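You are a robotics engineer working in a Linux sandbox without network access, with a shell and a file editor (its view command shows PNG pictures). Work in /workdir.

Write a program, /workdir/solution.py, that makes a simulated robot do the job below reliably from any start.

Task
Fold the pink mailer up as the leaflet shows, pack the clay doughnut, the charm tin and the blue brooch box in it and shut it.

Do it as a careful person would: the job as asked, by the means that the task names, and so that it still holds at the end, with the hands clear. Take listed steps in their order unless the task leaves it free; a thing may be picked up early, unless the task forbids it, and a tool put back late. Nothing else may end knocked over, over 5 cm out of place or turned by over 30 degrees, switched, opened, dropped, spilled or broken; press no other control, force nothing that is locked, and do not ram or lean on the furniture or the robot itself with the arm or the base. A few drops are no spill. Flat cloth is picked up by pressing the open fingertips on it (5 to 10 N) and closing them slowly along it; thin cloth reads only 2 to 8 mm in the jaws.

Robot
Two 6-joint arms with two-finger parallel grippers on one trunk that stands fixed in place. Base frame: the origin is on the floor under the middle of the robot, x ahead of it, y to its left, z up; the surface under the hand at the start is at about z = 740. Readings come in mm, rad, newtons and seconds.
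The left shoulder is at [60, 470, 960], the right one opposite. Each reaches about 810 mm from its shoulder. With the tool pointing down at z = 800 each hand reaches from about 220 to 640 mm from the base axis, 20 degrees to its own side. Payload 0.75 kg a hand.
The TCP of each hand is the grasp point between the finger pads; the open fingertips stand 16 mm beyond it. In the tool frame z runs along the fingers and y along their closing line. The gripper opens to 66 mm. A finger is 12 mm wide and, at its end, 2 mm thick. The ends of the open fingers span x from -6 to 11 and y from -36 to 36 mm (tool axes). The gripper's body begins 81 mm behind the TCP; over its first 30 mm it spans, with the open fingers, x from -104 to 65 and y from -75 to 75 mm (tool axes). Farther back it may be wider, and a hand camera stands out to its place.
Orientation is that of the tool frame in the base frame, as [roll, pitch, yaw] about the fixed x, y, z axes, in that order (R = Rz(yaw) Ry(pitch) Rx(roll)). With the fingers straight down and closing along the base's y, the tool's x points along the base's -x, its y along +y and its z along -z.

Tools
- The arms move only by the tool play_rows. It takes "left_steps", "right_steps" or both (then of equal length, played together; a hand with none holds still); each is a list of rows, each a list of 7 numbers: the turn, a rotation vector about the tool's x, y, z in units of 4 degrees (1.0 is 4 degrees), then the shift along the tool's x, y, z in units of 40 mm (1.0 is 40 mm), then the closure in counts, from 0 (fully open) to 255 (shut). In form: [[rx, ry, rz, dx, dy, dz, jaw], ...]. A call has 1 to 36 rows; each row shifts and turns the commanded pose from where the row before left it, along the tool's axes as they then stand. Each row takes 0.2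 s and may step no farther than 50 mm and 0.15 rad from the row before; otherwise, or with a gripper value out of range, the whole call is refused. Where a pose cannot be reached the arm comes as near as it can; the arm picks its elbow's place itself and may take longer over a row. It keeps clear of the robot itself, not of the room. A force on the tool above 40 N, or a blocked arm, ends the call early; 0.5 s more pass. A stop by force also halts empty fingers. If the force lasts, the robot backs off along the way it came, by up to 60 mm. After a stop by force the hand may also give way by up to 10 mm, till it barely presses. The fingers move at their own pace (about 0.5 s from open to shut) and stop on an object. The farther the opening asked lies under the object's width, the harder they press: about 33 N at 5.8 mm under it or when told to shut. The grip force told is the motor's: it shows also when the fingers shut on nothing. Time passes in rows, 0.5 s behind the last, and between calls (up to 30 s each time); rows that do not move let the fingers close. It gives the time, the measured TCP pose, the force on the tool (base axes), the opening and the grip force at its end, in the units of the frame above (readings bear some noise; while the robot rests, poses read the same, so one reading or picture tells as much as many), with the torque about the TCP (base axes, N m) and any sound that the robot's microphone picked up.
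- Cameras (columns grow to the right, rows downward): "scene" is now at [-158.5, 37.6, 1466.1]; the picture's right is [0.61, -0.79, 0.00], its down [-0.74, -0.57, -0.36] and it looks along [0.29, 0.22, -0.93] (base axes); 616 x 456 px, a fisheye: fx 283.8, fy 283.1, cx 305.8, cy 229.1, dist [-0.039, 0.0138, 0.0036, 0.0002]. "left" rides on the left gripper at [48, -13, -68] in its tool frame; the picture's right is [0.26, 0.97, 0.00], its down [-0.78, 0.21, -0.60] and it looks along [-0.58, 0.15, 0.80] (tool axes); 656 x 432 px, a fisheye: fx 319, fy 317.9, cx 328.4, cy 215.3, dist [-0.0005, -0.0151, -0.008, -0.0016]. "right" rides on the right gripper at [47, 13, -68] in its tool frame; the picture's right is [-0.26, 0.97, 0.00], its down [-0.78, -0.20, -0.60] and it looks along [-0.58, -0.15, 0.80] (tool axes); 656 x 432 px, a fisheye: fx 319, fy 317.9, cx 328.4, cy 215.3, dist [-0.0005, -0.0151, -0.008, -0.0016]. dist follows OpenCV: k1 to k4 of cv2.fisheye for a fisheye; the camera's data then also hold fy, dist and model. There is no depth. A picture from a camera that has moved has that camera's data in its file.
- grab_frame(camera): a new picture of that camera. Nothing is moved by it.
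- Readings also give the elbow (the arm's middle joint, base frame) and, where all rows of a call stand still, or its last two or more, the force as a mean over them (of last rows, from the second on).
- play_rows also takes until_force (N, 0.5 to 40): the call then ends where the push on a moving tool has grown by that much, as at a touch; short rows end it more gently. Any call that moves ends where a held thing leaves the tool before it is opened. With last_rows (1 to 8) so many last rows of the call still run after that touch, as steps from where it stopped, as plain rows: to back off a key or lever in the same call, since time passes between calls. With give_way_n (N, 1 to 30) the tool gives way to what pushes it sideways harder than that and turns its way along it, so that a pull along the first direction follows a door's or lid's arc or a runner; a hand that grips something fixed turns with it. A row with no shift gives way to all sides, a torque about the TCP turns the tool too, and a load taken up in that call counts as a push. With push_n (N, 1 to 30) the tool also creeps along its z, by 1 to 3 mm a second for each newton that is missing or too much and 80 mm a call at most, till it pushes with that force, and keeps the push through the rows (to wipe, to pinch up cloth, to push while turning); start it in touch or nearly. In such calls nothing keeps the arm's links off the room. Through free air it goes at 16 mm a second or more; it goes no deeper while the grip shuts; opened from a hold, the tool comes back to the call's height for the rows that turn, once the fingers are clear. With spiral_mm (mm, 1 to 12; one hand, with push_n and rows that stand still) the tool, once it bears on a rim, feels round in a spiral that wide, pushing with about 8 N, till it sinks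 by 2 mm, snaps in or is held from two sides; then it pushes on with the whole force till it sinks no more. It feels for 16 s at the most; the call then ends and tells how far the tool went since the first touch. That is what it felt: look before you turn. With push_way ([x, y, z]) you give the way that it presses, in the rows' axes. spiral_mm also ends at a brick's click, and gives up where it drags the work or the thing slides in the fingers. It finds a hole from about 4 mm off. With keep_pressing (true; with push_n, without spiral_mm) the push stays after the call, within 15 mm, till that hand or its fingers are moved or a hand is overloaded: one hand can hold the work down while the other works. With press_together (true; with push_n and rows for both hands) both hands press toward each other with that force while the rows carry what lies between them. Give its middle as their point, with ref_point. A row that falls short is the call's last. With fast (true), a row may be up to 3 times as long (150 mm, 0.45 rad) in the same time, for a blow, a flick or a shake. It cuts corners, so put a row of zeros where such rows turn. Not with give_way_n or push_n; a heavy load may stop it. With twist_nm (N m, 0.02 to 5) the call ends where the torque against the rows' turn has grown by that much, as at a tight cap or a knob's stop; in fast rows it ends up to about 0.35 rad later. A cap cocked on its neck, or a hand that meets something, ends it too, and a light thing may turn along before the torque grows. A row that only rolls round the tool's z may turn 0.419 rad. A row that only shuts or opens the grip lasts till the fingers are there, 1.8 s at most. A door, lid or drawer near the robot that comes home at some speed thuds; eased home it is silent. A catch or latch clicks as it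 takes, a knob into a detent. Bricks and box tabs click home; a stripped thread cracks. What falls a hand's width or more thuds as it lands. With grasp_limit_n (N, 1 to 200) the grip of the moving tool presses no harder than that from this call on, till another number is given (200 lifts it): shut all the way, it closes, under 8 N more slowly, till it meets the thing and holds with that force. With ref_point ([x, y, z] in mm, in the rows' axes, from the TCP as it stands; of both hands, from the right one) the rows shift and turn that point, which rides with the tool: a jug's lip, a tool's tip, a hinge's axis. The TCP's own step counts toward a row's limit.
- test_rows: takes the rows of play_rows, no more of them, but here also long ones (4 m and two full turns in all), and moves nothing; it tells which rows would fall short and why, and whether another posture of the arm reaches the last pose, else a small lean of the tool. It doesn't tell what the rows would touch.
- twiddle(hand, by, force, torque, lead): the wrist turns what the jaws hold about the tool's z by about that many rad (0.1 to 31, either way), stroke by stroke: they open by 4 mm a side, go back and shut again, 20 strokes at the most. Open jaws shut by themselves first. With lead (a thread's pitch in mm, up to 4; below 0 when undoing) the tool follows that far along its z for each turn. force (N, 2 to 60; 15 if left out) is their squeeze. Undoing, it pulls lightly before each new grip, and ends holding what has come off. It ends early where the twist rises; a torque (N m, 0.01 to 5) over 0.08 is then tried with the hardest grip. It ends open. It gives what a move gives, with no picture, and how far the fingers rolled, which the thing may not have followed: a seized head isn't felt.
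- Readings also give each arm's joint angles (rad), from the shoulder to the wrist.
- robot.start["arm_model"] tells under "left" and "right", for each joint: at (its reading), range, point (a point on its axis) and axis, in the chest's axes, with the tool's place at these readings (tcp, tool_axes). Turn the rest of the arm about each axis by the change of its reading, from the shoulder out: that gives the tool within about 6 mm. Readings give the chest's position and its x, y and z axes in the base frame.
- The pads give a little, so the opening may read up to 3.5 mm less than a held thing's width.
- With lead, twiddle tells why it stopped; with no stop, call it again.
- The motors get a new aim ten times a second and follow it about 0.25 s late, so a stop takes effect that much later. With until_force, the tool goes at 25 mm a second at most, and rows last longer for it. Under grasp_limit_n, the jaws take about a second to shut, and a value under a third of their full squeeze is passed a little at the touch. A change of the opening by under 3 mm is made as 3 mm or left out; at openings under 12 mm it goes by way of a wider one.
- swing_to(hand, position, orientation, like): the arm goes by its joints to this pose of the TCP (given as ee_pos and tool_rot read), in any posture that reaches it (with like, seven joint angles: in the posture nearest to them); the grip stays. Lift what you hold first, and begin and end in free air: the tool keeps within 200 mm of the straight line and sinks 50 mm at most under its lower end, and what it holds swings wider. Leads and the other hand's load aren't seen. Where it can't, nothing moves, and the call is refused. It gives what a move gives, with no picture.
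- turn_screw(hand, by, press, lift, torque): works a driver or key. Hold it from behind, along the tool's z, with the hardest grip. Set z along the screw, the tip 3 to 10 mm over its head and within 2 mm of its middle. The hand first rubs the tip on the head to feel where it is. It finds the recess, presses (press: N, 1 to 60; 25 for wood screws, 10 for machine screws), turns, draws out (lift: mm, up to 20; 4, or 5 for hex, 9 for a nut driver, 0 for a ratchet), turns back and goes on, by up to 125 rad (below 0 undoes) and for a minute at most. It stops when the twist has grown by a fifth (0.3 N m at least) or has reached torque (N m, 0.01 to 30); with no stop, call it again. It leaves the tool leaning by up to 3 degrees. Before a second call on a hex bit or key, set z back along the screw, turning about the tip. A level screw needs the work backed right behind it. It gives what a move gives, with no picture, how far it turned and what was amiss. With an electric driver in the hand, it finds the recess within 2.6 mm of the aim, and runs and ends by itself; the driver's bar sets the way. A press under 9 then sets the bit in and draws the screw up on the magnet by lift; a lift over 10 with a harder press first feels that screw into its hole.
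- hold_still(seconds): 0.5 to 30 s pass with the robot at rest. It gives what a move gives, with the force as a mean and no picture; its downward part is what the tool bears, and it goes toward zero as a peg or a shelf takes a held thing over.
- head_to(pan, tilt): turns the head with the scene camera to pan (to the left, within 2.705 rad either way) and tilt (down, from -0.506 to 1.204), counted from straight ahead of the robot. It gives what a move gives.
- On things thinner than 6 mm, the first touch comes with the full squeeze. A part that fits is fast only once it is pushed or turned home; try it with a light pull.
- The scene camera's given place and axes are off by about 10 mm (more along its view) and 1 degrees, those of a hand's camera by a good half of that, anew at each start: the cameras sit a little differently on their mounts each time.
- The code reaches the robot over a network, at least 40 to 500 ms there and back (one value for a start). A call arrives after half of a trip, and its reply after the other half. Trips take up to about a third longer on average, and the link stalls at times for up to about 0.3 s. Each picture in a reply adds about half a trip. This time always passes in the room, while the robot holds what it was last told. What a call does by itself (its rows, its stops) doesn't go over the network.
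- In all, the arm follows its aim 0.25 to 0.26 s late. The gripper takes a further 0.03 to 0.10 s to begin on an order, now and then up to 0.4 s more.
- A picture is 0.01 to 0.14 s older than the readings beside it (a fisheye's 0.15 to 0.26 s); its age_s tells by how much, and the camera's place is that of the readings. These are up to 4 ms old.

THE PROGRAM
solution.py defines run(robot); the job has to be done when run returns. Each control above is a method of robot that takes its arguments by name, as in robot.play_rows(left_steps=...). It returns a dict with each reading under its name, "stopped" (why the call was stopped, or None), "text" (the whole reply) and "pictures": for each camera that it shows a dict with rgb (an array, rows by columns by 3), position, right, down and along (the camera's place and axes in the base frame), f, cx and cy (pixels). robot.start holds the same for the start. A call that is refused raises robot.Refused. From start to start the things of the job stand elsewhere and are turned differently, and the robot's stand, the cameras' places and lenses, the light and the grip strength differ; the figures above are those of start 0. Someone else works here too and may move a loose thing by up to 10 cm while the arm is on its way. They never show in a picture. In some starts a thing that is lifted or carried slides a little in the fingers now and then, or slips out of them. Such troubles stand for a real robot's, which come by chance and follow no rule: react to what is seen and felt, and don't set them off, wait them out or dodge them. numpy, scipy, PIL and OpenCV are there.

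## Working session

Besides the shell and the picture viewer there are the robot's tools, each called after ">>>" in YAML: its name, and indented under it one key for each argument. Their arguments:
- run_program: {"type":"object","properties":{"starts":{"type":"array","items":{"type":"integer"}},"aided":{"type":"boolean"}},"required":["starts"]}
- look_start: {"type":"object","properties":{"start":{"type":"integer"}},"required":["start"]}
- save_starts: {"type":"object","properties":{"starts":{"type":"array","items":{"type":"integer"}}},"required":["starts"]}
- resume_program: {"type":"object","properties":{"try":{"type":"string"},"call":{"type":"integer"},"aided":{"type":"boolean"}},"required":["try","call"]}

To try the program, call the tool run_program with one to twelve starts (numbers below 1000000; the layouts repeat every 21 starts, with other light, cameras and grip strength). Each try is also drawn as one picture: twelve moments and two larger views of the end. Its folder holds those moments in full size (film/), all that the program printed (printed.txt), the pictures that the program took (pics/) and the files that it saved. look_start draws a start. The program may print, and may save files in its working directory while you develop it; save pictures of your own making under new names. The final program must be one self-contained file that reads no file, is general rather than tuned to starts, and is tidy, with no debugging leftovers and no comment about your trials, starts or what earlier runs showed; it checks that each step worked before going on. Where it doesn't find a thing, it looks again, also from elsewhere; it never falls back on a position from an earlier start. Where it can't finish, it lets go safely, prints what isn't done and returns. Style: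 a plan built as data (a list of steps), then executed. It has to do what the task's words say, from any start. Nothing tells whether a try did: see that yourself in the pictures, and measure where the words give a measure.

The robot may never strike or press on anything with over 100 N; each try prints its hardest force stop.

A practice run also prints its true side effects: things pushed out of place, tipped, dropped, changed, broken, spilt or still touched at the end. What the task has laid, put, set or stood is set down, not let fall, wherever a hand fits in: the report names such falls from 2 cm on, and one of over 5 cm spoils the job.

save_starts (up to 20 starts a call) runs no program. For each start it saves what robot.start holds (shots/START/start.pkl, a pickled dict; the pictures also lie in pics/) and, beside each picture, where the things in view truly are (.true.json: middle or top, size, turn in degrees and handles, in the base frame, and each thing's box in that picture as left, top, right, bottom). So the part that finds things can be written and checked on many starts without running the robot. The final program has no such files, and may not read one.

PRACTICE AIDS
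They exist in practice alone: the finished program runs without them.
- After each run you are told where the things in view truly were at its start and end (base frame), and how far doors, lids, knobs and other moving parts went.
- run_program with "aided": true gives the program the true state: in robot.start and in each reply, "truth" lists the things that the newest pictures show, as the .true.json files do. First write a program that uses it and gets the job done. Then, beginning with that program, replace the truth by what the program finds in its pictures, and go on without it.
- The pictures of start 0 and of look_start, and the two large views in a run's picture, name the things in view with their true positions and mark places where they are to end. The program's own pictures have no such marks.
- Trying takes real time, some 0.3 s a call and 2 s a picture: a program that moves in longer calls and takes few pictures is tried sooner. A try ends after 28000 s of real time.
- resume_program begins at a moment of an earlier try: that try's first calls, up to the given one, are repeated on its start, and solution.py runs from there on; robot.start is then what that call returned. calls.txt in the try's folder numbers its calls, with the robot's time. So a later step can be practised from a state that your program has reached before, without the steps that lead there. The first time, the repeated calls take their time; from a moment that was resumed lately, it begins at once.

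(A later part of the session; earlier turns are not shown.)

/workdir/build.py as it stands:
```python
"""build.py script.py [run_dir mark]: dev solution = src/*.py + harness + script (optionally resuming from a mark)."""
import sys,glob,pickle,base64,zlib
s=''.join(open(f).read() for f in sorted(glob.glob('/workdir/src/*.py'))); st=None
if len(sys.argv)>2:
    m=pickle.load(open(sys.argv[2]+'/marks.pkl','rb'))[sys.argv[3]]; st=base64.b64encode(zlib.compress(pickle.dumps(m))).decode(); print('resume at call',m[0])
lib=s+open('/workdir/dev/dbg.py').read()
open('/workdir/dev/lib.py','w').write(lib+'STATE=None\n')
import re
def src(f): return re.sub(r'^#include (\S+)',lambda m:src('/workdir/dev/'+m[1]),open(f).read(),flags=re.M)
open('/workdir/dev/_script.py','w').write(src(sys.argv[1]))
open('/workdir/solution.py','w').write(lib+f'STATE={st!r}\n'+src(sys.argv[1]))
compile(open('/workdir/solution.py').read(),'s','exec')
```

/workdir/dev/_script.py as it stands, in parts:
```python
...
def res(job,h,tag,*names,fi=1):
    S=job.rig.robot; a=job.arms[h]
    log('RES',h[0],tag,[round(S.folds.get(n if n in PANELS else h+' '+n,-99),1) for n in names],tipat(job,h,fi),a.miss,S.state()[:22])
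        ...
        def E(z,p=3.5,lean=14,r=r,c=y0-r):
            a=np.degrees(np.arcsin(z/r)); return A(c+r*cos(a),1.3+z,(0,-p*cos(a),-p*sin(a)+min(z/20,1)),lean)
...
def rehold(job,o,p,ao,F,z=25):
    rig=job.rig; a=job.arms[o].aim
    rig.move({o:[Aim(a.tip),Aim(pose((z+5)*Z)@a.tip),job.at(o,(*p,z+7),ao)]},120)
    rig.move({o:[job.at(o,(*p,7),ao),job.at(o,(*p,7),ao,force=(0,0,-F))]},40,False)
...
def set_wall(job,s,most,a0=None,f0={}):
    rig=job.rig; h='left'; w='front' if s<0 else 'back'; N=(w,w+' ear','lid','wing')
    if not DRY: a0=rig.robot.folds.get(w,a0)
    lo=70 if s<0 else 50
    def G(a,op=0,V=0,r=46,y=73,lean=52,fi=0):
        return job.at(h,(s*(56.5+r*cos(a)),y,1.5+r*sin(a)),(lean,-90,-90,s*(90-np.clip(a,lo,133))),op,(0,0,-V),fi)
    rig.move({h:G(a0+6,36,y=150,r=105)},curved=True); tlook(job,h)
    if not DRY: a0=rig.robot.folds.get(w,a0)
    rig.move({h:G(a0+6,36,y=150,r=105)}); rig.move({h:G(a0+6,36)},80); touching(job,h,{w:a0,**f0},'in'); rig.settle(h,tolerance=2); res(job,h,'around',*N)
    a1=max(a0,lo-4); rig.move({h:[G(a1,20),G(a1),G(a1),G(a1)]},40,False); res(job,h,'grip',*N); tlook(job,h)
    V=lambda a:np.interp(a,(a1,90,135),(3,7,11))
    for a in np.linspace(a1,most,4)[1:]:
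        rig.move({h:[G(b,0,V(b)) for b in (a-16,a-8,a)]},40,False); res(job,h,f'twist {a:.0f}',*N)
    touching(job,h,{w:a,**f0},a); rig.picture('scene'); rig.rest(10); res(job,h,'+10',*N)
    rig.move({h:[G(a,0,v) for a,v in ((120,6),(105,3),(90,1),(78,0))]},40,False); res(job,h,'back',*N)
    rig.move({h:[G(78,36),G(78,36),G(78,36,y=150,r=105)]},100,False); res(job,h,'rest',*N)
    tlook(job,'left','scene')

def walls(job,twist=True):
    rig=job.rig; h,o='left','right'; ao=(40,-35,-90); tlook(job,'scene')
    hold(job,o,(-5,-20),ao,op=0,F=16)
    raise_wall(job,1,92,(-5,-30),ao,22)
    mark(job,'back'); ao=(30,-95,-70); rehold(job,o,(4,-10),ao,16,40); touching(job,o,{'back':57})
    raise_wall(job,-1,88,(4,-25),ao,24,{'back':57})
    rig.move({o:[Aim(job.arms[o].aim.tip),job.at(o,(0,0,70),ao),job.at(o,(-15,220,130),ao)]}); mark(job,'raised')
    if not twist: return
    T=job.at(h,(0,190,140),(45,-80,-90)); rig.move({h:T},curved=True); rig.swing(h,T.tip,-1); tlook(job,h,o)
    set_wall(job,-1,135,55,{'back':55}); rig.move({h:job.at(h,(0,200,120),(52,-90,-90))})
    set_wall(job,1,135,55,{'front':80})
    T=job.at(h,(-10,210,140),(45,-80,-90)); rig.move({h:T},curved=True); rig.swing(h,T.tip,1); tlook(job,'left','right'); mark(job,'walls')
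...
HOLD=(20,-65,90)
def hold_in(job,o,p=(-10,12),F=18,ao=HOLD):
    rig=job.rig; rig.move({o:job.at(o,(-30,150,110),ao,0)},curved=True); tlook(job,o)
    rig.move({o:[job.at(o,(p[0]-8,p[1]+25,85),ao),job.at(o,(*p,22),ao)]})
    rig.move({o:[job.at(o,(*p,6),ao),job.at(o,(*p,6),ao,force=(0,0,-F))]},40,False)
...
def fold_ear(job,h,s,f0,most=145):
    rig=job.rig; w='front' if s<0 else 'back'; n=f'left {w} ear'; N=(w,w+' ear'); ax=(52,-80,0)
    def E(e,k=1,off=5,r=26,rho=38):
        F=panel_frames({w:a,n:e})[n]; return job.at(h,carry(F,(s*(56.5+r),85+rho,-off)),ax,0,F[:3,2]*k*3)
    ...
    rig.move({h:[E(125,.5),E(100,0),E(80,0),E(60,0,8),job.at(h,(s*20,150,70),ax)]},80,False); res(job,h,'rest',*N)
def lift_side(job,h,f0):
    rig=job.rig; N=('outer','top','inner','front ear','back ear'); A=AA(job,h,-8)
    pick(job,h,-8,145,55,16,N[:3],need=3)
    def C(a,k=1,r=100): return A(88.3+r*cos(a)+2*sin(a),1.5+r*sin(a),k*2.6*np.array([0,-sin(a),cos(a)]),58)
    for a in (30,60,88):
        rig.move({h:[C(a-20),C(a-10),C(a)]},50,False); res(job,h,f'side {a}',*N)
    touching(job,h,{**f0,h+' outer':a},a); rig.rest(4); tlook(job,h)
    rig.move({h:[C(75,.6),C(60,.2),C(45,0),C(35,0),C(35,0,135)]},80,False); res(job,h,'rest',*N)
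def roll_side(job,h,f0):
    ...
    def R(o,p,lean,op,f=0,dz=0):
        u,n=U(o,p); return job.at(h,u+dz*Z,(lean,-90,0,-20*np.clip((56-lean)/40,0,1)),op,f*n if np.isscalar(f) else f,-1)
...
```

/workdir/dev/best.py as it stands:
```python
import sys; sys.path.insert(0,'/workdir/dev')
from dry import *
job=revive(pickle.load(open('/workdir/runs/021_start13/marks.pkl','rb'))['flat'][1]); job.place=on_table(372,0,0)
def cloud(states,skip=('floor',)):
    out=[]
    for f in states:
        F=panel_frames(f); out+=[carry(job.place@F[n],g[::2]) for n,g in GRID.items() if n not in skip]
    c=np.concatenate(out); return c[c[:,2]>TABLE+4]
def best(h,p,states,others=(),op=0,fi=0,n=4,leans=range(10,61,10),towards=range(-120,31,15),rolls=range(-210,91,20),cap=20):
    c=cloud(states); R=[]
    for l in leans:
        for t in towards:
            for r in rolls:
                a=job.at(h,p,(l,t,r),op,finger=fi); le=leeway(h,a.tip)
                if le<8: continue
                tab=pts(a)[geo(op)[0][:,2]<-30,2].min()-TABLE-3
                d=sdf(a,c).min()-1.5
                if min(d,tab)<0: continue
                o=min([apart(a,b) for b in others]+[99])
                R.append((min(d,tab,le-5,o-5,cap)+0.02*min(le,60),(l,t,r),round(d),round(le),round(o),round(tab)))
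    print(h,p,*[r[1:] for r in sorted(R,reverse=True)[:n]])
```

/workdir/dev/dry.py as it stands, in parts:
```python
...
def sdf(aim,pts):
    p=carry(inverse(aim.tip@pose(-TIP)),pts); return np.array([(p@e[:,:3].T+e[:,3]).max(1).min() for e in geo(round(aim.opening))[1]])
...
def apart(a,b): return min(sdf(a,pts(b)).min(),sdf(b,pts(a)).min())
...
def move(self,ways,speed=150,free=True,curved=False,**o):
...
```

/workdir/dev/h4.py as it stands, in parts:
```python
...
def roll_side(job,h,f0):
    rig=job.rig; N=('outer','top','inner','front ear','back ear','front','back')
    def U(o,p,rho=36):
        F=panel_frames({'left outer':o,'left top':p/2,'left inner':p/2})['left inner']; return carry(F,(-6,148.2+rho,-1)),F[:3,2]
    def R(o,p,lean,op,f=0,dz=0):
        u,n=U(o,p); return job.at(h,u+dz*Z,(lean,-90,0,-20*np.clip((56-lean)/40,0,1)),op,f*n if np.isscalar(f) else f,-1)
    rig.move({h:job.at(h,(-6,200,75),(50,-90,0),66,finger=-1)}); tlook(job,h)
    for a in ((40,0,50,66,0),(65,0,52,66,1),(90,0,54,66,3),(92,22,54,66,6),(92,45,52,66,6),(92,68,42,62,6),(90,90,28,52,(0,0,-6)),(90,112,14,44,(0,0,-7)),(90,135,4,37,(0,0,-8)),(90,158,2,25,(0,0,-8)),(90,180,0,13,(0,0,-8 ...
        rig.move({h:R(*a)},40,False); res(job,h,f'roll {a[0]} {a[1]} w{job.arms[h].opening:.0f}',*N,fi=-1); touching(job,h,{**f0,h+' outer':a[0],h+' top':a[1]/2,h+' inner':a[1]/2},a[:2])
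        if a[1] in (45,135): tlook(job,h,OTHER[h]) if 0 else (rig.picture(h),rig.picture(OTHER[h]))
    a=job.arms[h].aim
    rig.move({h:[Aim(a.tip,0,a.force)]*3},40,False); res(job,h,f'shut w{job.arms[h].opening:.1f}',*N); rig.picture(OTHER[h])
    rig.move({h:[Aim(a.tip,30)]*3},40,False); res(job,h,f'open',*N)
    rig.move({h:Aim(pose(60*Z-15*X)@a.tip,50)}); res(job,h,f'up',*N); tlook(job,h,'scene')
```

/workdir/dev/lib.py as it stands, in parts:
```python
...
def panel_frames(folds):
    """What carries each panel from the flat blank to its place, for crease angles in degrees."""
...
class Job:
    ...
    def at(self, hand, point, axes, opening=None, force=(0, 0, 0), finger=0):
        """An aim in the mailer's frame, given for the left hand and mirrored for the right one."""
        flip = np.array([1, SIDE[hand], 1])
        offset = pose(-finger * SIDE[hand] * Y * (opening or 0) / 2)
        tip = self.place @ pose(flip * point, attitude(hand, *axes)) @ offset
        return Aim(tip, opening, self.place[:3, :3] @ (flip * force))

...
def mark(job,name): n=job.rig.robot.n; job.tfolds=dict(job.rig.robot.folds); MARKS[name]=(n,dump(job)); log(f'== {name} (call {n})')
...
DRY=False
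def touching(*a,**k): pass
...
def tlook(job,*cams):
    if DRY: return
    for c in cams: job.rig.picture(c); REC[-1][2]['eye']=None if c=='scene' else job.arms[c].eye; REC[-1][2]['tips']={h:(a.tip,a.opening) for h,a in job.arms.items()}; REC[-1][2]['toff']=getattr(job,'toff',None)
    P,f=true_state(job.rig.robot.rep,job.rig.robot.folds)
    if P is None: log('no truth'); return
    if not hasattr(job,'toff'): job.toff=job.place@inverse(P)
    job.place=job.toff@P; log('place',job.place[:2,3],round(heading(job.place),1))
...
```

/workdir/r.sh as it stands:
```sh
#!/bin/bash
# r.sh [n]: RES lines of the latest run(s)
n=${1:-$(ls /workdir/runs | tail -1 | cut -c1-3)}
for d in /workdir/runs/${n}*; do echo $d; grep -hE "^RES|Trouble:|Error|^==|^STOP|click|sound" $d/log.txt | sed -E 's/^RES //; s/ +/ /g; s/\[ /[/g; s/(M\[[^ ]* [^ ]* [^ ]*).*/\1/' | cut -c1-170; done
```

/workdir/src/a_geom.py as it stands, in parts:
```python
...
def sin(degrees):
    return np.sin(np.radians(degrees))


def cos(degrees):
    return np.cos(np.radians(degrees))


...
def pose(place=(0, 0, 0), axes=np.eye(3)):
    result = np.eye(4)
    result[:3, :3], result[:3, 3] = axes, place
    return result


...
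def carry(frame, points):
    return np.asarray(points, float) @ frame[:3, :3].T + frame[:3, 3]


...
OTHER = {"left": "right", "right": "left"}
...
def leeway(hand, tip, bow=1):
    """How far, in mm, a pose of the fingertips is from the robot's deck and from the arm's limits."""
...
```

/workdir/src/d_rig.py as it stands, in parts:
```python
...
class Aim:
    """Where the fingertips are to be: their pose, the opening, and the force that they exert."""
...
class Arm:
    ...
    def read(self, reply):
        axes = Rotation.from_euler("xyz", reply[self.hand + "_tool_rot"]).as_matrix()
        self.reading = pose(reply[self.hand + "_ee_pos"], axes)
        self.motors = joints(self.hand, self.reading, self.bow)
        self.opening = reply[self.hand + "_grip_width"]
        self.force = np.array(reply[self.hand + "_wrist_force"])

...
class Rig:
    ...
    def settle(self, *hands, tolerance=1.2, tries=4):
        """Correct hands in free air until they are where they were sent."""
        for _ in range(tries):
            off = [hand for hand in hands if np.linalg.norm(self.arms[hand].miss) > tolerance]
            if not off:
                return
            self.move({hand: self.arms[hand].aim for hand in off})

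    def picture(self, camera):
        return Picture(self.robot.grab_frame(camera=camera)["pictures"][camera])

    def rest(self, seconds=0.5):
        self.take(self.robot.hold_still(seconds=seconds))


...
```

>>> resume_program:
  try: "029_start13"
  call: 198
  aided: true

```text
start 13: the program ran to its end; ended at 393 s after 23 calls; force stops 0; side effects: mailer is still touched; mailer left inner is still touched; picture: runs/030_start13/film.png
truly, at the start (base frame, mm): pink mailer middle [334.0, 77.0, 741.0], turned -100.0 degrees; clay doughnut middle [431.0, -231.0, 749.0], turned 68.0 degrees; pink mailer inside top [338.0, 76.0, 743.0], turned -100.0 degrees; charm tin middle [610.0, -134.0, 750.0], turned -156.0 degrees; blue brooch box middle [458.0, 366.0, 750.0], turned 113.0 degrees; pink mailer left outer wall middle [354.0, 190.0, 741.0], turned to -0.0 degrees (shut 90.0, open 0.0); pink mailer left front ear middle [272.0, 198.0, 741.0], turned to -0.0 degrees (shut 90.0, open 0.0); pink mailer right inner wall middle [305.0, -95.0, 741.0], turned to 0.0 degrees (shut 90.0, open 0.0); pink mailer right wall top middle [310.0, -66.0, 741.0], turned to 0.0 degrees (shut 90.0, open 0.0); pink mailer left wall top middle [359.0, 219.0, 741.0], turned to 0.0 degrees (shut 90.0, open 0.0); pink mailer right outer wall middle [315.0, -37.0, 741.0], turned to -0.0 degrees (shut 90.0, open 0.0); pink mailer right back ear middle [396.0, -45.0, 741.0], turned to 0.0 degrees (shut 90.0, open 0.0); pink mailer front wall middle [253.0, 91.0, 741.0], turned to 0.0 degrees (shut 90.0, open 0.0); pink mailer left inner wall middle [364.0, 248.0, 741.0], turned to 0.0 degrees (shut 90.0, open 0.0); pink mailer left back ear middle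 [433.0, 171.0, 741.0], turned to 0.0 degrees (shut 90.0, open 0.0); pink mailer back wall middle [416.0, 63.0, 741.0], turned to -0.0 degrees (shut 90.0, open 0.0)
truly, at the end (base frame, mm): pink mailer middle [379.0, -5.0, 741.0], turned -88.0 degrees; clay doughnut middle [431.0, -231.0, 749.0], turned 68.0 degrees; pink mailer inside top [383.0, -5.0, 743.0], turned -88.0 degrees; charm tin middle [610.0, -134.0, 750.0], turned -156.0 degrees; blue brooch box middle [458.0, 366.0, 750.0], turned 113.0 degrees; pink mailer left inner wall middle [375.0, 78.0, 805.0], turned to 67.9 degrees (shut 90.0, open 0.0); pink mailer left wall top middle [374.0, 103.0, 794.0], turned to 26.9 degrees (shut 90.0, open 0.0); pink mailer left front ear middle [333.0, 79.0, 774.0], turned to 87.7 degrees (shut 90.0, open 0.0); pink mailer right outer wall middle [383.0, -120.0, 742.0], turned to 0.1 degrees (shut 90.0, open 0.0); pink mailer left outer wall middle [375.0, 93.0, 766.0], turned to 67.1 degrees (shut 90.0, open 0.0); pink mailer right front ear middle [317.0, -117.0, 765.0], turned to -0.9 degrees (shut 90.0, open 0.0); pink mailer front wall middle [313.0, -8.0, 766.0], turned to 69.4 degrees (shut 90.0, open 0.0); pink mailer right wall top middle [384.0, -150.0, 742.0], turned to 0.6 degrees (shut 90.0, open 0.0); pink mailer right back ear middle [449.0, -112.0, 765.0], turned to -0.7 degrees (shut 90.0, open 0.0); pink mailer back wall middle [445.0, -3.0, 766.0], turned to 68.6 degrees (shut 90.0, open 0.0); pink mailer right inner wall middle [385.0, -179.0, 742.0], turned to 0.3 degrees (shut 90.0, open 0.0)
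truly, parts that move: pink mailer left outer wall turns from 90 (shut) to 0 (open) degrees: -0 at the start, -2.4 to 97.7 on the way, 67.1 at the end; pink mailer left front ear turns from 90 (shut) to 0 (open) degrees: -0 at the start, -7.6 to 163.1 on the way, 87.7 at the end; pink mailer right inner wall turns from 90 (shut) to 0 (open) degrees: 0 at the start, 0 to 0.3 on the way, 0.3 at the end; pink mailer right wall top turns from 90 (shut) to 0 (open) degrees: 0 at the start, -0.1 to 0.6 on the way, 0.6 at the end; pink mailer left wall top turns from 90 (shut) to 0 (open) degrees: 0 at the start, 0 to 49.1 on the way, 26.9 at the end; pink mailer right outer wall turns from 90 (shut) to 0 (open) degrees: -0 at the start, -0 to 5 on the way, 0.1 at the end; pink mailer right back ear turns from 90 (shut) to 0 (open) degrees: 0 at the start, -0.7 to 4.6 on the way, -0.7 at the end; pink mailer front wall turns from 90 (shut) to 0 (open) degrees: 0 at the start, 0 to 138.3 on the way, 69.4 at the end
```

```bash
cd /workdir && ./r.sh
```

```text
/workdir/runs/030_start13
l roll 40 0 w66 [45.6, 1.4, 1.4, 96.5, 83.2, 70.0, 68.9] [-6.3 163.4 60.5] [-0.3 0.1 -0.7] M[379, -5, 741]a2
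l roll 65 0 w66 [64.7, 1.5, 1.4, 96.5, 83.2, 70.0, 68.9] [-8.1 131.2 88.8] [-2. 0.1 1.5] M[379, -5, 741]a2
l roll 90 0 w66 [89.4, 3.9, 3.1, 96.5, 89.3, 70.0, 68.9] [-12.6 86.9 100.1] [-6.3 -4.3 2.5] M[379, -5, 741]a2
l roll 92 22 w66 [96.3, 11.3, 9.6, 107.8, 107.0, 69.9, 68.8] [-17.4 64.5 96.4] [-10.9 -8.5 1.3] M[379, -5, 741]a2
l roll 92 45 w66 [96.8, 26.5, 13.5, 109.8, 108.2, 69.9, 68.7] [-16.7 53.2 86. ] [-10.1 -6. -1.1] M[379, -5, 741]a2
l roll 92 68 w62 [97.7, 49.1, 13.5, 114.9, 114.9, 69.9, 68.8] [-15. 46.8 71.5] [-8.5 -2.7 -3. ] M[379, -5, 741]a2
l roll 90 90 w53 [97.3, 48.6, 37.1, 114.4, 113.8, 70.2, 69.1] [-13.5 47.1 59.8] [-7.8 -0.5 -2.1] M[379, -5, 741]a2
l roll 90 112 w44 [96.5, 32.4, 77.5, 108.1, 107.6, 69.7, 68.3] [-10. 45.8 47.9] [-4.1 -2.6 0.7] M[379, -5, 741]a2
l roll 90 135 w38 [93.5, 24.4, 96.1, 99.1, 98.9, 68.9, 67.6] [-7.8 49.2 43. ] [-1.6 -5.5 9.4] M[379, -5, 741]a2
l roll 90 158 w36 [92.6, 20.8, 102.5, 96.4, 96.3, 68.9, 67.7] [-7.7 56.3 42. ] [-1.2 -9.4 18.3] M[379, -5, 741]a2
l roll 90 180 w35 [92.2, 19.8, 105.0, 95.3, 95.2, 68.9, 67.9] [-7.6 62.9 41.2] [-0.9 -16. 22.6] M[379, -5, 741]a2
l shut w35.0 [92.1, 19.7, 105.4, 95.0, 95.0, 69.2, 68.2] [-7.4 69.5 41. ] [-0.9 -15.8 22.6] M[379, -5, 741]a2
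l open [92.0, 19.6, 105.8, 94.9, 94.8, 69.4, 68.6] [-7. 84.6 40.4] [-0.8 -15.7 22.6] M[379, -5, 741]a2
l up [67.2, 26.9, 67.9, 87.7, 83.2, 69.4, 68.6] [-21.7 112.3 78. ] [-0.7 1.4 -0.5] M[379, -5, 741]a2
== end (call 221)
```

```bash
cd /workdir && python3 - <<'E'
s=open('dev/h4.py').read()
a=s.index('    def E(e,k=1,off=5'); b=s.index('def lift_side')
s=s[:a]+'''    def E(e,z,k=1,off=5,rho=38,a=81):
        F=panel_frames({w:a,n:e})[n]; p=carry(F,(s*(56.5+z-5),85+rho,-off)); return job.at(h,(p[0],p[1],z),ax,0,(F[:3,2]*2-2*Z)*k)
    rig.move({h:job.at(h,(s*70,175,80),ax,0)},curved=True); tlook(job,h)
    rig.move({h:[E(0,40,0,24,80),E(0,36,0,22)]},100); touching(job,h,f0,'by')
    for e in np.linspace(0,most,4)[1:]:
        rig.move({h:[E(e-d,np.interp(e-d,(60,most),(36,24))) for d in (36,24,12,0)]},50,False); res(job,h,f'ear {e:.0f}',*N)
    touching(job,h,{**f0,h+n[4:]:e},e); tlook(job,h); rig.rest(6); res(job,h,'+6',*N)
    rig.move({h:[E(128,21,.7),E(110,17,.4),E(92,14,0)]},50,False); res(job,h,'back',*N)
    rig.move({h:[E(80,14,0),E(60,14,0,8),job.at(h,(s*20,150,70),ax)]},80,False); res(job,h,'rest',*N)
'''+s[b:]
open('dev/h4.py','w').write(s)
E
cat > dev/s18.py <<'E'
#include h4.py
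def script(job):
    f={'front':78,'back':78}; h='left'
    o=OTHER[h]; hold_in(job,o); touching(job,o,f)
    for s in (1,-1): fold_ear(job,h,s,f,142); f[h+(' front ear' if s<0 else ' back ear')]=82
    rehold(job,o,(-10,45),HOLD,20,12); touching(job,o,f); mark(job,'ears')
    lift_side(job,h,f); mark(job,'lifted'); roll_side(job,h,f)
E
python3 build.py dev/s18.py runs/029_start13 walls; python3 dev/dry.py dev/_script.py runs/029_start13 walls | head -12
```

```text
resume at call 158
    r floor/tip+:2 floor/tip-:2
   by l 
   142.0 l Lbe/tip+:2 Lbe/tip-:2
   by l 
   142.0 l Lfe/tip+:1 Lfe/tip-:1
    r floor/tip+:2 floor/tip-:2
   88 l Li/tip+:1
   (40, 0) l Li/tip-:-3
   (65, 0) l Li/tip-:-1
   (90, 0) l Li/tip-:0
   (92, 22) l Li/tip-:1
   (92, 45) l Li/tip-:1
```

>>> resume_program:
  try: "029_start13"
  call: 158
  aided: true

```text
start 13: the program ran to its end; ended at 397 s after 65 calls; force stops 0; side effects: mailer is still touched; picture: runs/031_start13/film.png
truly, at the start (base frame, mm): pink mailer middle [334.0, 77.0, 741.0], turned -100.0 degrees; clay doughnut middle [431.0, -231.0, 749.0], turned 68.0 degrees; pink mailer inside top [338.0, 76.0, 743.0], turned -100.0 degrees; charm tin middle [610.0, -134.0, 750.0], turned -156.0 degrees; blue brooch box middle [458.0, 366.0, 750.0], turned 113.0 degrees; pink mailer left outer wall middle [354.0, 190.0, 741.0], turned to -0.0 degrees (shut 90.0, open 0.0); pink mailer left front ear middle [272.0, 198.0, 741.0], turned to -0.0 degrees (shut 90.0, open 0.0); pink mailer right inner wall middle [305.0, -95.0, 741.0], turned to 0.0 degrees (shut 90.0, open 0.0); pink mailer right wall top middle [310.0, -66.0, 741.0], turned to 0.0 degrees (shut 90.0, open 0.0); pink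 mailer left wall top middle [359.0, 219.0, 741.0], turned to 0.0 degrees (shut 90.0, open 0.0); pink mailer right outer wall middle [315.0, -37.0, 741.0], turned to -0.0 degrees (shut 90.0, open 0.0); pink mailer right back ear middle [396.0, -45.0, 741.0], turned to 0.0 degrees (shut 90.0, open 0.0); pink mailer front wall middle [253.0, 91.0, 741.0], turned to 0.0 degrees (shut 90.0, open 0.0); pink mailer left inner wall middle [364.0, 248.0, 741.0], turned to 0.0 degrees (shut 90.0, open 0.0); pink mailer left back ear middle [433.0, 171.0, 741.0], turned to 0.0 degrees (shut 90.0, open 0.0); pink mailer back wall middle [416.0, 63.0, 741.0], turned to -0.0 degrees (shut 90.0, open 0.0)
truly, at the end (base frame, mm): pink mailer middle [378.0, -5.0, 741.0], turned -88.0 degrees; clay doughnut middle [431.0, -231.0, 749.0], turned 68.0 degrees; pink mailer inside top [382.0, -5.0, 743.0], turned -88.0 degrees; charm tin middle [610.0, -134.0, 750.0], turned -156.0 degrees; blue brooch box middle [458.0, 366.0, 750.0], turned 113.0 degrees; pink mailer left inner wall middle [374.0, 94.0, 806.0], turned to 63.1 degrees (shut 90.0, open 0.0); pink mailer left front ear middle [336.0, 79.0, 772.0], turned to 86.9 degrees (shut 90.0, open 0.0); pink mailer left wall top middle [373.0, 115.0, 788.0], turned to 29.0 degrees (shut 90.0, open 0.0); pink mailer right outer wall middle [383.0, -120.0, 742.0], turned to 0.1 degrees (shut 90.0, open 0.0); pink mailer right front ear middle [320.0, -118.0, 766.0], turned to -0.9 degrees (shut 90.0, open 0.0); pink mailer front wall middle [316.0, -8.0, 767.0], turned to 76.6 degrees (shut 90.0, open 0.0); pink mailer left outer wall middle [374.0, 99.0, 763.0], turned to 53.3 degrees (shut 90.0, open 0.0); pink mailer right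 wall top middle [385.0, -150.0, 742.0], turned to 0.6 degrees (shut 90.0, open 0.0); pink mailer right back ear middle [446.0, -112.0, 766.0], turned to -0.7 degrees (shut 90.0, open 0.0); pink mailer back wall middle [441.0, -3.0, 767.0], turned to 76.5 degrees (shut 90.0, open 0.0); pink mailer left lid wing middle [456.0, 94.0, 848.0], turned to 0.0 degrees (shut 90.0, open 0.0)
truly, parts that move: pink mailer left outer wall turns from 90 (shut) to 0 (open) degrees: -0 at the start, -2.4 to 94.6 on the way, 53.3 at the end; pink mailer left front ear turns from 90 (shut) to 0 (open) degrees: -0 at the start, -7.6 to 154 on the way, 86.9 at the end; pink mailer right inner wall turns from 90 (shut) to 0 (open) degrees: 0 at the start, 0 to 0.3 on the way, 0.3 at the end; pink mailer right wall top turns from 90 (shut) to 0 (open) degrees: 0 at the start, -0.1 to 0.6 on the way, 0.6 at the end; pink mailer left wall top turns from 90 (shut) to 0 (open) degrees: 0 at the start, 0 to 59.8 on the way, 29 at the end; pink mailer right outer wall turns from 90 (shut) to 0 (open) degrees: -0 at the start, -0 to 5 on the way, 0.1 at the end; pink mailer right back ear turns from 90 (shut) to 0 (open) degrees: 0 at the start, -0.7 to 4.6 on the way, -0.7 at the end; pink mailer front wall turns from 90 (shut) to 0 (open) degrees: 0 at the start, 0 to 138.3 on the way, 76.6 at the end
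```

```bash
cd /workdir && ./r.sh | grep -vE "^l (out|UP|side|roll (40|65))"
```

```text
/workdir/runs/031_start13
l ear 47 [92.2, 51.2] [31.9 111.7 33.8] [-6.1 -4.1 -2.2] M[379, -4, 741]a2
l ear 95 [80.9, 91.3] [18.6 86. 28.4] [-3.9 -2.5 -2.5] M[379, -4, 741]a2
l ear 142 [74.2, 136.9] [32.3 61.9 20.7] [0.9 2.9 -3.3] M[379, -4, 741]a2
l +6 [74.2, 138.5] [32.8 61.1 20.7] [1.5 2. -3.3] M[379, -4, 741]a2
l back [74.2, 84.6] [19.1 90.3 13.6] [-1. 0. -0.4] M[379, -4, 741]a2
l rest [74.2, 81.1] [19. 149.4 69.5] [-0.9 -0.6 -0.5] M[379, -4, 741]a2
l ear 47 [83.8, 42.6] [-38.6 116.7 34.1] [-0.5 1.2 -1.9] M[379, -4, 741]a2
l ear 95 [82.7, 88.2] [-26.7 87.9 27.6] [-4.1 -0.6 -3.4] M[379, -4, 741]a2
l ear 142 [74.9, 153.9] [-38.7 56.7 20.9] [-7.3 -2.6 -3.1] M[379, -4, 741]a2
l +6 [74.9, 154.0] [-38.3 56.1 20.6] [-6.8 -3.3 -3.4] M[379, -4, 741]a2
l back [74.9, 90.9] [-22.3 88.9 13.6] [-2.1 -1.3 -0.4] M[379, -4, 741]a2
l rest [74.9, 90.8] [-19.7 150.6 68.5] [0.3 0.6 -1.5] M[379, -4, 741]a2
== ears (call 184)
l top16 y0 197.8 z0 3.1 [4.4, 4.5, 4.0] [-8.4 196.6 16.4] [-0.6 1.1 -1. ] M[379, -5, 741]a2
l in [1.0, 1.2, 1.2] [-10.3 196.6 2.2] [-2.4 -0.3 -0.4] M[379, -5, 741]a2
l rest [45.1, 1.4, 1.4, 90.8, 81.0] [-10.4 199.2 78.1] [-2.3 -0.9 -0.9] M[379, -5, 741]a2
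== lifted (call 200)
l roll 90 0 w66 [90.0, 3.9, 3.1, 90.8, 89.6, 74.9, 74.1] [-13.7 86. 98.5] [-7.3 -5.2 1. ] M[379, -5, 741]a2
l roll 92 22 w66 [94.5, 13.2, 11.0, 107.2, 106.1, 74.9, 74.0] [-16.8 65.6 95.1] [-10.5 -7.3 0.1] M[379, -5, 741]a2
l roll 92 45 w66 [94.6, 30.5, 13.3, 108.3, 106.2, 74.9, 74.0] [-16.6 53.2 86.4] [-10. -6.1 -0.7] M[379, -5, 741]a2
l roll 92 68 w62 [94.6, 55.4, 13.1, 107.8, 107.0, 74.9, 74.1] [-15.6 47. 70.3] [-9.2 -2.7 -4.3] M[379, -5, 741]a2
l roll 90 90 w52 [94.5, 59.8, 30.1, 108.1, 108.3, 75.4, 74.7] [-14.7 46.2 58.4] [-8.7 -1.4 -3.4] M[379, -5, 741]a2
l roll 90 112 w45 [92.9, 43.0, 79.4, 100.1, 99.5, 74.8, 73.8] [-12.7 48.5 41.4] [-6.8 0.1 -5.5] M[379, -5, 741]a2
l roll 90 135 w37 [91.2, 39.0, 94.5, 94.8, 94.8, 74.8, 73.8] [-11.1 51.6 34.1] [-5. -3.2 0.6] M[379, -5, 741]a2
l roll 90 158 w31 [89.5, 34.9, 107.0, 90.3, 90.3, 75.0, 74.4] [-10.7 60.5 31.7] [-4.5 -5.3 8.3] M[379, -5, 741]a2
l roll 90 180 w29 [89.1, 34.5, 109.8, 89.2, 89.2, 75.5, 75.0] [-10.6 67.7 31. ] [-4.1 -11.3 12.4] M[379, -5, 741]a2
l shut w28.6 [89.2, 34.9, 111.0, 89.3, 89.3, 75.9, 75.6] [-10.3 74.7 29.9] [-3.9 -10.8 11.5] M[379, -5, 741]a2
l open [89.2, 36.5, 110.3, 89.3, 89.3, 76.5, 76.3] [-11.2 88.3 24.6] [-4.9 -12.2 6.5] M[379, -5, 741]a2
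l up [53.3, 29.0, 63.1, 86.9, 81.1, 76.6, 76.5] [-22.7 110.2 77.6] [-1.7 -0.7 -0.8] M[378, -5, 741]a2
== end (call 223)
```

```bash
cd /workdir
python3 - <<'E'
s=open('dev/h3.py').read()
a=s.index("    touching(job,h,{w:a,**f0},a); rig.picture('scene')")
s=s[:a]+'''    o='right'; ao=(40,-80,-90)
    def P(a,V=0,up=0,r=45 if s<0 else 48): return job.at(o,(s*(56.5+r*cos(a)+3*sin(a)),45,1.5+r*sin(a)-3*cos(a)+2.5+up),ao,0,(0,0,-V))
    rig.move({o:job.at(o,(s*25,170,130),ao,0)},curved=True); rig.move({o:[P(136,0,50),P(136,0,12)]}); touching(job,o,{**f0,w:136},'above'); rig.settle(o,tolerance=2)
    rig.move({o:[P(136),P(137,10)]},30,False); res(job,o,'on',*N)
    rig.move({h:[G(135,14),G(135,14),G(135,14,y=150,r=105)],o:P(137,16)},80,False); res(job,o,'alone',*N)
    for a,v in ((144,18),(150,20),(154,22)):
        rig.move({o:[P(a-3,v-1),P(a,v)]},20,False); res(job,o,f'press {a} F{job.arms[o].force}',*N)
    touching(job,o,{**f0,w:a},a); rig.rest(9); res(job,o,'+9',*N)
    rig.move({o:[P(145,14),P(135,11),P(125,9),P(115,7),P(105,5),P(95,2),P(85,0),P(75,0)]},40,False); res(job,o,'back',*N)
    rig.move({o:[P(70,0,25),job.at(o,(s*85,190,110),ao)]}); rig.move({o:job.at(o,(0,220,130),ao)}); res(job,o,'rest',*N)
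    tlook(job,'left','scene')
'''
open('dev/h3.py','w').write(s)
s=open('dev/h4.py').read()
s=s.replace("    if not twist: return\n","def twists(job):\n    rig=job.rig; h,o='left','right'\n")
open('dev/h4.py','w').write(s)
E
cat > dev/s18.py <<'E'
#include h4.py
def script(job):
    twists(job)
E
python3 build.py dev/s18.py runs/029_start13 raised; python3 dev/dry.py dev/_script.py runs/029_start13 raised
cat > dev/q7.py <<'E'
from best import *
for s in (-1,1):
  w='front' if s<0 else 'back'; f0={'back':52} if s<0 else {'front':88}; r=46
  G=job.at('left',(s*(56.5+r*cos(135)),73,1.5+r*sin(135)),(52,-90,-90,-s*43),14); R=[]
  As=(154,136,115,95,80); cs=[cloud([{**f0,w:a}],('floor',w)) for a in As]
  for l in (20,30,40,50):
   for t in (-120,-105,-90,-75):
    for ro in (-180,-135,-90,-45,0,45,90):
     for p in ((0,) if s<0 else (15,25,35,45)):
      for y in (45,65):
        A=[job.at('right',(s*(56.5+r*cos(a)+3*sin(a)),y,4+r*sin(a)-3*cos(a)),(l,t,ro,p*np.clip((136-a)/56,0,1)),0) for a in As]
        le=min(leeway('right',a.tip) for a in A)
        if le<10: continue
        d=[round(sdf(a,c)[[0,1,2,3,6,7]].min()-1.5) for a,c in zip(A,cs)]
        R.append((min(*d,le-5,apart(A[1],G)-5,20),(l,t,ro,p,y),d,round(le),round(apart(A[1],G))))
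  print(s,*[r[1:] for r in sorted(R,reverse=True)[:5]],sep='\n')
E
cd dev; python3 q7.py
```

```text
resume at call 119
swing left [-26.   9. 127. 111. -39. -54.]
set_wall:105 {'llee': 7}
set_wall:107 {'llee': 7}
set_wall:107 {'llee': 3}
   in l 
   above r 
   154 r front/tip+:1 front/tip-:1
   in l 
   above r Rw/rail:2 Rw/fin+:3
   154 r back/tip+:0 back/tip-:1 lid/tip+:1
swing left [-23.   6. 130. -70.  38. 129.]
-1
((40, -75, 90, 0, 65), [23, 23, 22, 21, 21], 29, 110)
((40, -75, 0, 0, 65), [21, 21, 21, 20, 20], 28, 91)
((40, -75, -90, 0, 65), [21, 21, 21, 20, 20], 27, 110)
((40, -105, 90, 0, 65), [23, 22, 21, 20, 20], 65, 110)
((40, -120, 90, 0, 65), [20, 25, 24, 23, 23], 82, 110)
1
((50, -105, 90, 35, 65), [17, 12, 8, 5, 2], 24, 106)
((50, -105, -90, 35, 65), [14, 12, 8, 5, 2], 21, 110)
((50, -105, -135, 35, 45), [8, 9, 7, 2, 0], 13, 80)
((50, -120, 90, 15, 65), [21, 18, 13, 6, 0], 29, 108)
((50, -120, -90, 15, 65), [17, 18, 13, 6, 0], 27, 109)
```

```bash
cd /workdir && python3 - <<'E'
s=open('dev/h3.py').read()
s=s.replace("o='right'; ao=(40,-80,-90)","o='right'; ao=(48,-110,-90)")
s=s.replace("45,1.5+r*sin(a)-3*cos(a)+2.5+up),ao,0","60,1.5+r*sin(a)-3*cos(a)+2.5+up),(*ao,(s>0)*np.interp(a,(80,136),(25,0))),0")
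s=s.replace("rig.move({o:[P(70,0,25),job.at(o,(s*85,190,110),ao)]})","rig.move({o:[P(66,0,5),job.at(o,(s*85,170,80),ao)]})")
open('dev/h3.py','w').write(s)
s=open('dev/h4.py').read()
s+='''def nudge_wall(job,h,s,f0):
    rig=job.rig; w='front' if s<0 else 'back'; ax=(52,-90,0,s*10)
    A=lambda x,y=74,z=38,f=0: job.at(h,(s*x,y,z),ax,0,(-s*f,0,0))
    rig.move({h:[A(82,150,70),A(82)]}); rig.move({h:[A(68),A(63,f=1.2)]},30,False); res(job,h,'nudge',w,w+' ear'); touching(job,h,{**f0,w:90})
    rig.move({h:A(80)},30,False); rig.move({h:A(82,150,70)}); res(job,h,'nudged',w,w+' ear')
'''
open('dev/h4.py','w').write(s)
E
cat > dev/s18.py <<'E'
#include h4.py
def script(job):
    twists(job)
    f={'front':86,'back':86}; h='left'
    o=OTHER[h]; hold_in(job,o,(-14,12)); touching(job,o,f)
    for s in (1,-1): fold_ear(job,h,s,f,142); f[h+(' front ear' if s<0 else ' back ear')]=82
    for s in (-1,1): nudge_wall(job,h,s,f)
    rehold(job,o,(-14,45),HOLD,20,12); touching(job,o,f); mark(job,'ears')
    lift_side(job,h,f); mark(job,'lifted'); roll_side(job,h,f); mark(job,'rolled')
E
sed -i 's/rho=38,a=81/rho=38,a=86/' dev/h4.py
python3 build.py dev/s18.py runs/029_start13 raised; python3 dev/dry.py dev/_script.py runs/029_start13 raised | sed -E 's#(floor|Lfe|Lo|Li)/tip[+-]:[0-9-]+ ?##g' | grep -E ':'
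```

```text
resume at call 119
set_wall:105 {'llee': 7}
set_wall:107 {'llee': 7}
set_wall:107 {'llee': 3}
   154 r front/tip+:1 front/tip-:-0
   154 r back/tip+:1 back/tip-:1 lid/tip+:2 lid/tip-:3
   142.0 l Lbe/tip+:1 Lbe/tip-:1
    l front/tip+:-3 front/tip-:-3 
    l back/tip+:-2 back/tip-:-2 lid/tip-:1 Lbe/tip+:-2 Lbe/tip-:-2 Lw/rail:-0 Lw/tip-:-5 Lw/fin-:-12
   (92, 68) l Lbe/tip+:1 
   (90, 90) l Lbe/tip+:1 
   (90, 112) l Lbe/tip+:3 
roll_side:172 {'hands': 7}
roll_side:172 {'hands': 6}
roll_side:172 {'hands': 10}
   (90, 180) l Lt/tip-:4 
roll_side:175 {'hands': 10}
roll_side:176 {'hands': 10}
roll_side:177 {'hands': 10}
```

>>> resume_program:
  try: "029_start13"
  call: 119
  aided: true

```text
start 13: the program ran to its end; ended at 288 s after 48 calls; force stops 1, the hardest at 40 N; side effects: mailer front is still touched; picture: runs/032_start13/film.png
truly, at the start (base frame, mm): pink mailer middle [334.0, 77.0, 741.0], turned -100.0 degrees; clay doughnut middle [431.0, -231.0, 749.0], turned 68.0 degrees; pink mailer inside top [338.0, 76.0, 743.0], turned -100.0 degrees; charm tin middle [610.0, -134.0, 750.0], turned -156.0 degrees; blue brooch box middle [458.0, 366.0, 750.0], turned 113.0 degrees; pink mailer left outer wall middle [354.0, 190.0, 741.0], turned to -0.0 degrees (shut 90.0, open 0.0); pink mailer left front ear middle [272.0, 198.0, 741.0], turned to -0.0 degrees (shut 90.0, open 0.0); pink mailer right inner wall middle [305.0, -95.0, 741.0], turned to 0.0 degrees (shut 90.0, open 0.0); pink mailer right wall top middle [310.0, -66.0, 741.0], turned to 0.0 degrees (shut 90.0, open 0.0); pink mailer left wall top middle [359.0, 219.0, 741.0], turned to 0.0 degrees (shut 90.0, open 0.0); pink mailer right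 outer wall middle [315.0, -37.0, 741.0], turned to -0.0 degrees (shut 90.0, open 0.0); pink mailer right back ear middle [396.0, -45.0, 741.0], turned to 0.0 degrees (shut 90.0, open 0.0); pink mailer front wall middle [253.0, 91.0, 741.0], turned to 0.0 degrees (shut 90.0, open 0.0); pink mailer left inner wall middle [364.0, 248.0, 741.0], turned to 0.0 degrees (shut 90.0, open 0.0); pink mailer left back ear middle [433.0, 171.0, 741.0], turned to 0.0 degrees (shut 90.0, open 0.0); pink mailer back wall middle [416.0, 63.0, 741.0], turned to -0.0 degrees (shut 90.0, open 0.0)
truly, at the end (base frame, mm): pink mailer middle [402.0, -156.0, 742.0], turned -26.0 degrees; clay doughnut middle [464.0, -302.0, 749.0], turned 39.0 degrees; pink mailer inside top [404.0, -152.0, 743.0], turned -26.0 degrees; charm tin middle [629.0, -157.0, 750.0], turned -133.0 degrees; pink mailer right front ear middle [481.0, -244.0, 764.0], turned to -7.1 degrees (shut 90.0, open 0.0); pink mailer left back ear middle [338.0, -36.0, 748.0], turned to 9.3 degrees (shut 90.0, open 0.0); pink mailer back wall middle [438.0, -81.0, 744.0], turned to 5.7 degrees (shut 90.0, open 0.0); pink mailer front wall middle [384.0, -194.0, 763.0], turned to 124.5 degrees (shut 90.0, open 0.0); pink mailer right outer wall middle [506.0, -206.0, 742.0], turned to 0.4 degrees (shut 90.0, open 0.0); pink mailer left lid wing middle [386.0, 34.0, 753.0], turned to 0.9 degrees (shut 90.0, open 0.0); pink mailer lid middle [473.0, -8.0, 752.0], turned to 0.0 degrees (shut 90.0, open 0.0); pink mailer left outer wall middle [298.0, -107.0, 742.0], turned to 0.8 degrees (shut 90.0, open 0.0); pink mailer right wall top middle [533.0, -218.0, 742.0], turned to 1.1 degrees (shut 90.0, open 0.0); pink mailer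 left wall top middle [271.0, -94.0, 742.0], turned to 1.2 degrees (shut 90.0, open 0.0); pink mailer right inner wall middle [559.0, -231.0, 743.0], turned to 1.2 degrees (shut 90.0, open 0.0); pink mailer left front ear middle [283.0, -151.0, 765.0], turned to -11.8 degrees (shut 90.0, open 0.0)
truly, parts that move: pink mailer left outer wall turns from 90 (shut) to 0 (open) degrees: -0 at the start, -3.6 to 4.8 on the way, 0.8 at the end; pink mailer left front ear turns from 90 (shut) to 0 (open) degrees: -0 at the start, -29.7 to 31.9 on the way, -11.8 at the end; pink mailer right inner wall turns from 90 (shut) to 0 (open) degrees: 0 at the start, 0 to 2.4 on the way, 1.2 at the end; pink mailer right wall top turns from 90 (shut) to 0 (open) degrees: 0 at the start, -0.1 to 2.8 on the way, 1.1 at the end; pink mailer left wall top turns from 90 (shut) to 0 (open) degrees: 0 at the start, -0.8 to 2.4 on the way, 1.2 at the end; pink mailer right outer wall turns from 90 (shut) to 0 (open) degrees: -0 at the start, -0.8 to 5 on the way, 0.4 at the end; pink mailer right back ear turns from 90 (shut) to 0 (open) degrees: 0 at the start, 0 to 4.6 on the way, 1.2 at the end; pink mailer front wall turns from 90 (shut) to 0 (open) degrees: 0 at the start, 0 to 146.8 on the way, 124.5 at the end
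```

```bash
cd /workdir && ./r.sh | grep -vE "^l (out|UP|side|roll (40|65)|around|grip|twist (7|8|10|11)|back|\+6|ear 95)"
```

```text
/workdir/runs/032_start13
l twist 135 [138.1, -2.5, 0.1, 0.0] [-21. 72.2 31.7] [3. -0.7 -2.3] M[378, -1, 743]a0t1
r on [141.9, -9.0, 0.1, 1.3] [-26.6 60.9 33. ] [-0.9 -0.9 -3.9] M[378, -1, 741]a0
r alone [141.3, -14.3, 0.1, 1.3] [-27.7 60. 26.5] [-2. -0.1 -10.4] M[383, 1, 742]a3t1
r press 144 F[-9. -5.8 23.4] [142.8, -16.9, 0.1, 1.3] [-26.7 59.3 25.2] [-4.8 0.7 -7.6] M[383, 1, 741]a3
r press 150 F[-12.7 -8.8 28.7] [143.7, -19.6, 0.1, 1.3] [-26.2 59. 24.8] [-7.2 0.9 -4.3] M[383, 1, 741]a3
r press 154 F[-14. -7.7 32.7] [144.4, -21.2, 0.1, 1.3] [-24.1 57.7 24.4] [-6.8 2.2 -2. ] M[384, 2, 741]a3
r +9 [146.8, -28.7, 0.1, 1.3] [-23. 57.6 22.3] [-5.7 2.3 -4.1] M[385, 2, 741]a3
r back [131.3, -13.5, 0.1, 1.3] [-68.7 60. 47.7] [2.3 0. 1. ] M[337, 3, 762]a6t10
r rest [89.2, -10.0, 0.1, 1.3] [-0.4 221.1 128.8] [-0.4 -1.1 -1.2] M[383, -157, 806]a10t5
l twist 135 [24.2, 11.9, 0.5, 0.4] [30.3 82.5 23.7] [4.3 10.6 -10.3] M[379, -165, 800]a38t3
r on [2.9, 1.2, -0.3, 1.3] [24.7 62.8 28.6] [1.8 -2.5 -10.3] M[401, -158, 741]a64
STOP 167 a move was stopped: stopped in row 2 (left hand): the force on the tool passed its limit at 40 N (the readings are from after the stop); the commanded pose is no
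<run_path>.Trouble: a move was stopped: stopped in row 2 (left hand): the force on the tool passed its limit at 40 N (the readings are from after the stop); the commanded
== end (call 167)
```

```bash
cd /workdir && python3 - <<'E'
s=open('dev/h3.py').read()
a=s.index("    o='right'; ao=(48,-110,-90)")
s=s[:a]+'''    touching(job,h,{w:a,**f0},a); rig.rest(10); res(job,h,'+10',*N)
    rig.move({h:[G(a,0,v) for a,v in ((120,6),(105,3),(90,1),(79,0))]},40,False); res(job,h,'back',*N)
    rig.move({h:[G(79,36),G(79,36),G(79,36,y=150,r=105)]},100,False); res(job,h,'rest',*N)
    tlook(job,'left','scene')
'''
open('dev/h3.py','w').write(s)
s=open('dev/h4.py').read().replace('rho=38,a=86','rho=38,a=80')
a=s.index("    for a in ((40,0,50,66,0)"); b=s.index('def nudge_wall')
s=s[:a]+'''    for a in ((40,0,50,66,0),(65,0,52,66,1),(90,0,54,66,2),(92,22,54,66,4),(92,45,52,66,4.5),(92,68,42,62,5),(90,90,28,52,(0,0,-5)),(90,112,14,44,(0,0,-5)),(90,135,4,37,(0,0,-6))):
        rig.move({h:R(*a)},40,False); res(job,h,f'roll {a[0]} {a[1]} w{job.arms[h].opening:.0f}',*N,fi=-1)
    for k in range(16):
        w=job.arms[h].opening; z=np.interp(w,(10,25,37),(20,24,30))
        a=job.at(h,(-6,90-w/2,z),(2,-90,0,-20),0,(0,0,-6))
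        rig.move({h:[a]*10},40,False); res(job,h,f'shut w{job.arms[h].opening:.1f} g{0 if DRY else rig.robot.rep[h+"_finger_force"]}',*N)
        if job.arms[h].opening<11: break
    rig.move({h:[a]*5},40,False); rig.picture(OTHER[h])
    rig.move({h:[Aim(a.tip,30)]*3},40,False); res(job,h,f'open',*N)
    rig.move({h:Aim(pose(60*Z-15*X)@a.tip,50)}); res(job,h,f'up',*N); tlook(job,h,'scene')
'''+s[b:]
open('dev/h4.py','w').write(s)
E
cat > dev/s19.py <<'E'
#include h4.py
def script(job):
    f={'front':78,'back':78,'left front ear':90,'left back ear':90}
    roll_side(job,'left',f); mark(job,'rolled')
E
python3 build.py dev/s19.py runs/031_start13 lifted
```

```text
resume at call 200
```

>>> resume_program:
  try: "031_start13"
  call: 200
  aided: true

```text
start 13: the program ran to its end; ended at 410 s after 23 calls; force stops 0; side effects: mailer is still touched; picture: runs/033_start13/film.png
truly, at the start (base frame, mm): pink mailer middle [334.0, 77.0, 741.0], turned -100.0 degrees; clay doughnut middle [431.0, -231.0, 749.0], turned 68.0 degrees; pink mailer inside top [338.0, 76.0, 743.0], turned -100.0 degrees; charm tin middle [610.0, -134.0, 750.0], turned -156.0 degrees; blue brooch box middle [458.0, 366.0, 750.0], turned 113.0 degrees; pink mailer left outer wall middle [354.0, 190.0, 741.0], turned to -0.0 degrees (shut 90.0, open 0.0); pink mailer left front ear middle [272.0, 198.0, 741.0], turned to -0.0 degrees (shut 90.0, open 0.0); pink mailer right inner wall middle [305.0, -95.0, 741.0], turned to 0.0 degrees (shut 90.0, open 0.0); pink mailer right wall top middle [310.0, -66.0, 741.0], turned to 0.0 degrees (shut 90.0, open 0.0); pink mailer left wall top middle [359.0, 219.0, 741.0], turned to 0.0 degrees (shut 90.0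, open 0.0); pink mailer right outer wall middle [315.0, -37.0, 741.0], turned to -0.0 degrees (shut 90.0, open 0.0); pink mailer right back ear middle [396.0, -45.0, 741.0], turned to 0.0 degrees (shut 90.0, open 0.0); pink mailer front wall middle [253.0, 91.0, 741.0], turned to 0.0 degrees (shut 90.0, open 0.0); pink mailer left inner wall middle [364.0, 248.0, 741.0], turned to 0.0 degrees (shut 90.0, open 0.0); pink mailer left back ear middle [433.0, 171.0, 741.0], turned to 0.0 degrees (shut 90.0, open 0.0); pink mailer back wall middle [416.0, 63.0, 741.0], turned to -0.0 degrees (shut 90.0, open 0.0)
truly, at the end (base frame, mm): pink mailer middle [379.0, -6.0, 741.0], turned -88.0 degrees; clay doughnut middle [431.0, -231.0, 749.0], turned 68.0 degrees; pink mailer inside top [383.0, -5.0, 743.0], turned -88.0 degrees; charm tin middle [610.0, -134.0, 750.0], turned -156.0 degrees; blue brooch box middle [458.0, 366.0, 750.0], turned 113.0 degrees; pink mailer left inner wall middle [375.0, 91.0, 802.0], turned to 71.9 degrees (shut 90.0, open 0.0); pink mailer right outer wall middle [383.0, -120.0, 742.0], turned to 0.1 degrees (shut 90.0, open 0.0); pink mailer left front ear middle [339.0, 79.0, 770.0], turned to 86.3 degrees (shut 90.0, open 0.0); pink mailer left wall top middle [374.0, 115.0, 788.0], turned to 29.7 degrees (shut 90.0, open 0.0); pink mailer right front ear middle [322.0, -118.0, 766.0], turned to -0.9 degrees (shut 90.0, open 0.0); pink mailer front wall middle [318.0, -8.0, 767.0], turned to 81.2 degrees (shut 90.0, open 0.0); pink mailer left outer wall middle [374.0, 99.0, 763.0], turned to 53.5 degrees (shut 90.0, open 0.0); pink mailer right wall top middle [384.0, -150.0, 742.0], turned to 0.6 degrees (shut 90.0, open 0.0);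 pink mailer right back ear middle [444.0, -113.0, 766.0], turned to -0.7 degrees (shut 90.0, open 0.0); pink mailer back wall middle [439.0, -3.0, 768.0], turned to 81.0 degrees (shut 90.0, open 0.0); pink mailer left lid wing middle [449.0, 94.0, 849.0], turned to 0.0 degrees (shut 90.0, open 0.0)
truly, parts that move: pink mailer left outer wall turns from 90 (shut) to 0 (open) degrees: -0 at the start, -0 to 94.8 on the way, 53.5 at the end; pink mailer left front ear turns from 90 (shut) to 0 (open) degrees: -0 at the start, -0 to 154 on the way, 86.3 at the end; pink mailer right inner wall turns from 90 (shut) to 0 (open) degrees: 0 at the start, 0 to 0.3 on the way, 0.3 at the end; pink mailer right wall top turns from 90 (shut) to 0 (open) degrees: 0 at the start, 0 to 0.6 on the way, 0.6 at the end; pink mailer left wall top turns from 90 (shut) to 0 (open) degrees: 0 at the start, 0 to 59.5 on the way, 29.7 at the end; pink mailer right outer wall turns from 90 (shut) to 0 (open) degrees: -0 at the start, -0 to 0.1 on the way, 0.1 at the end; pink mailer right back ear turns from 90 (shut) to 0 (open) degrees: 0 at the start, -0.7 to 0 on the way, -0.7 at the end; pink mailer front wall turns from 90 (shut) to 0 (open) degrees: 0 at the start, 0 to 83.8 on the way, 81.2 at the end
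```

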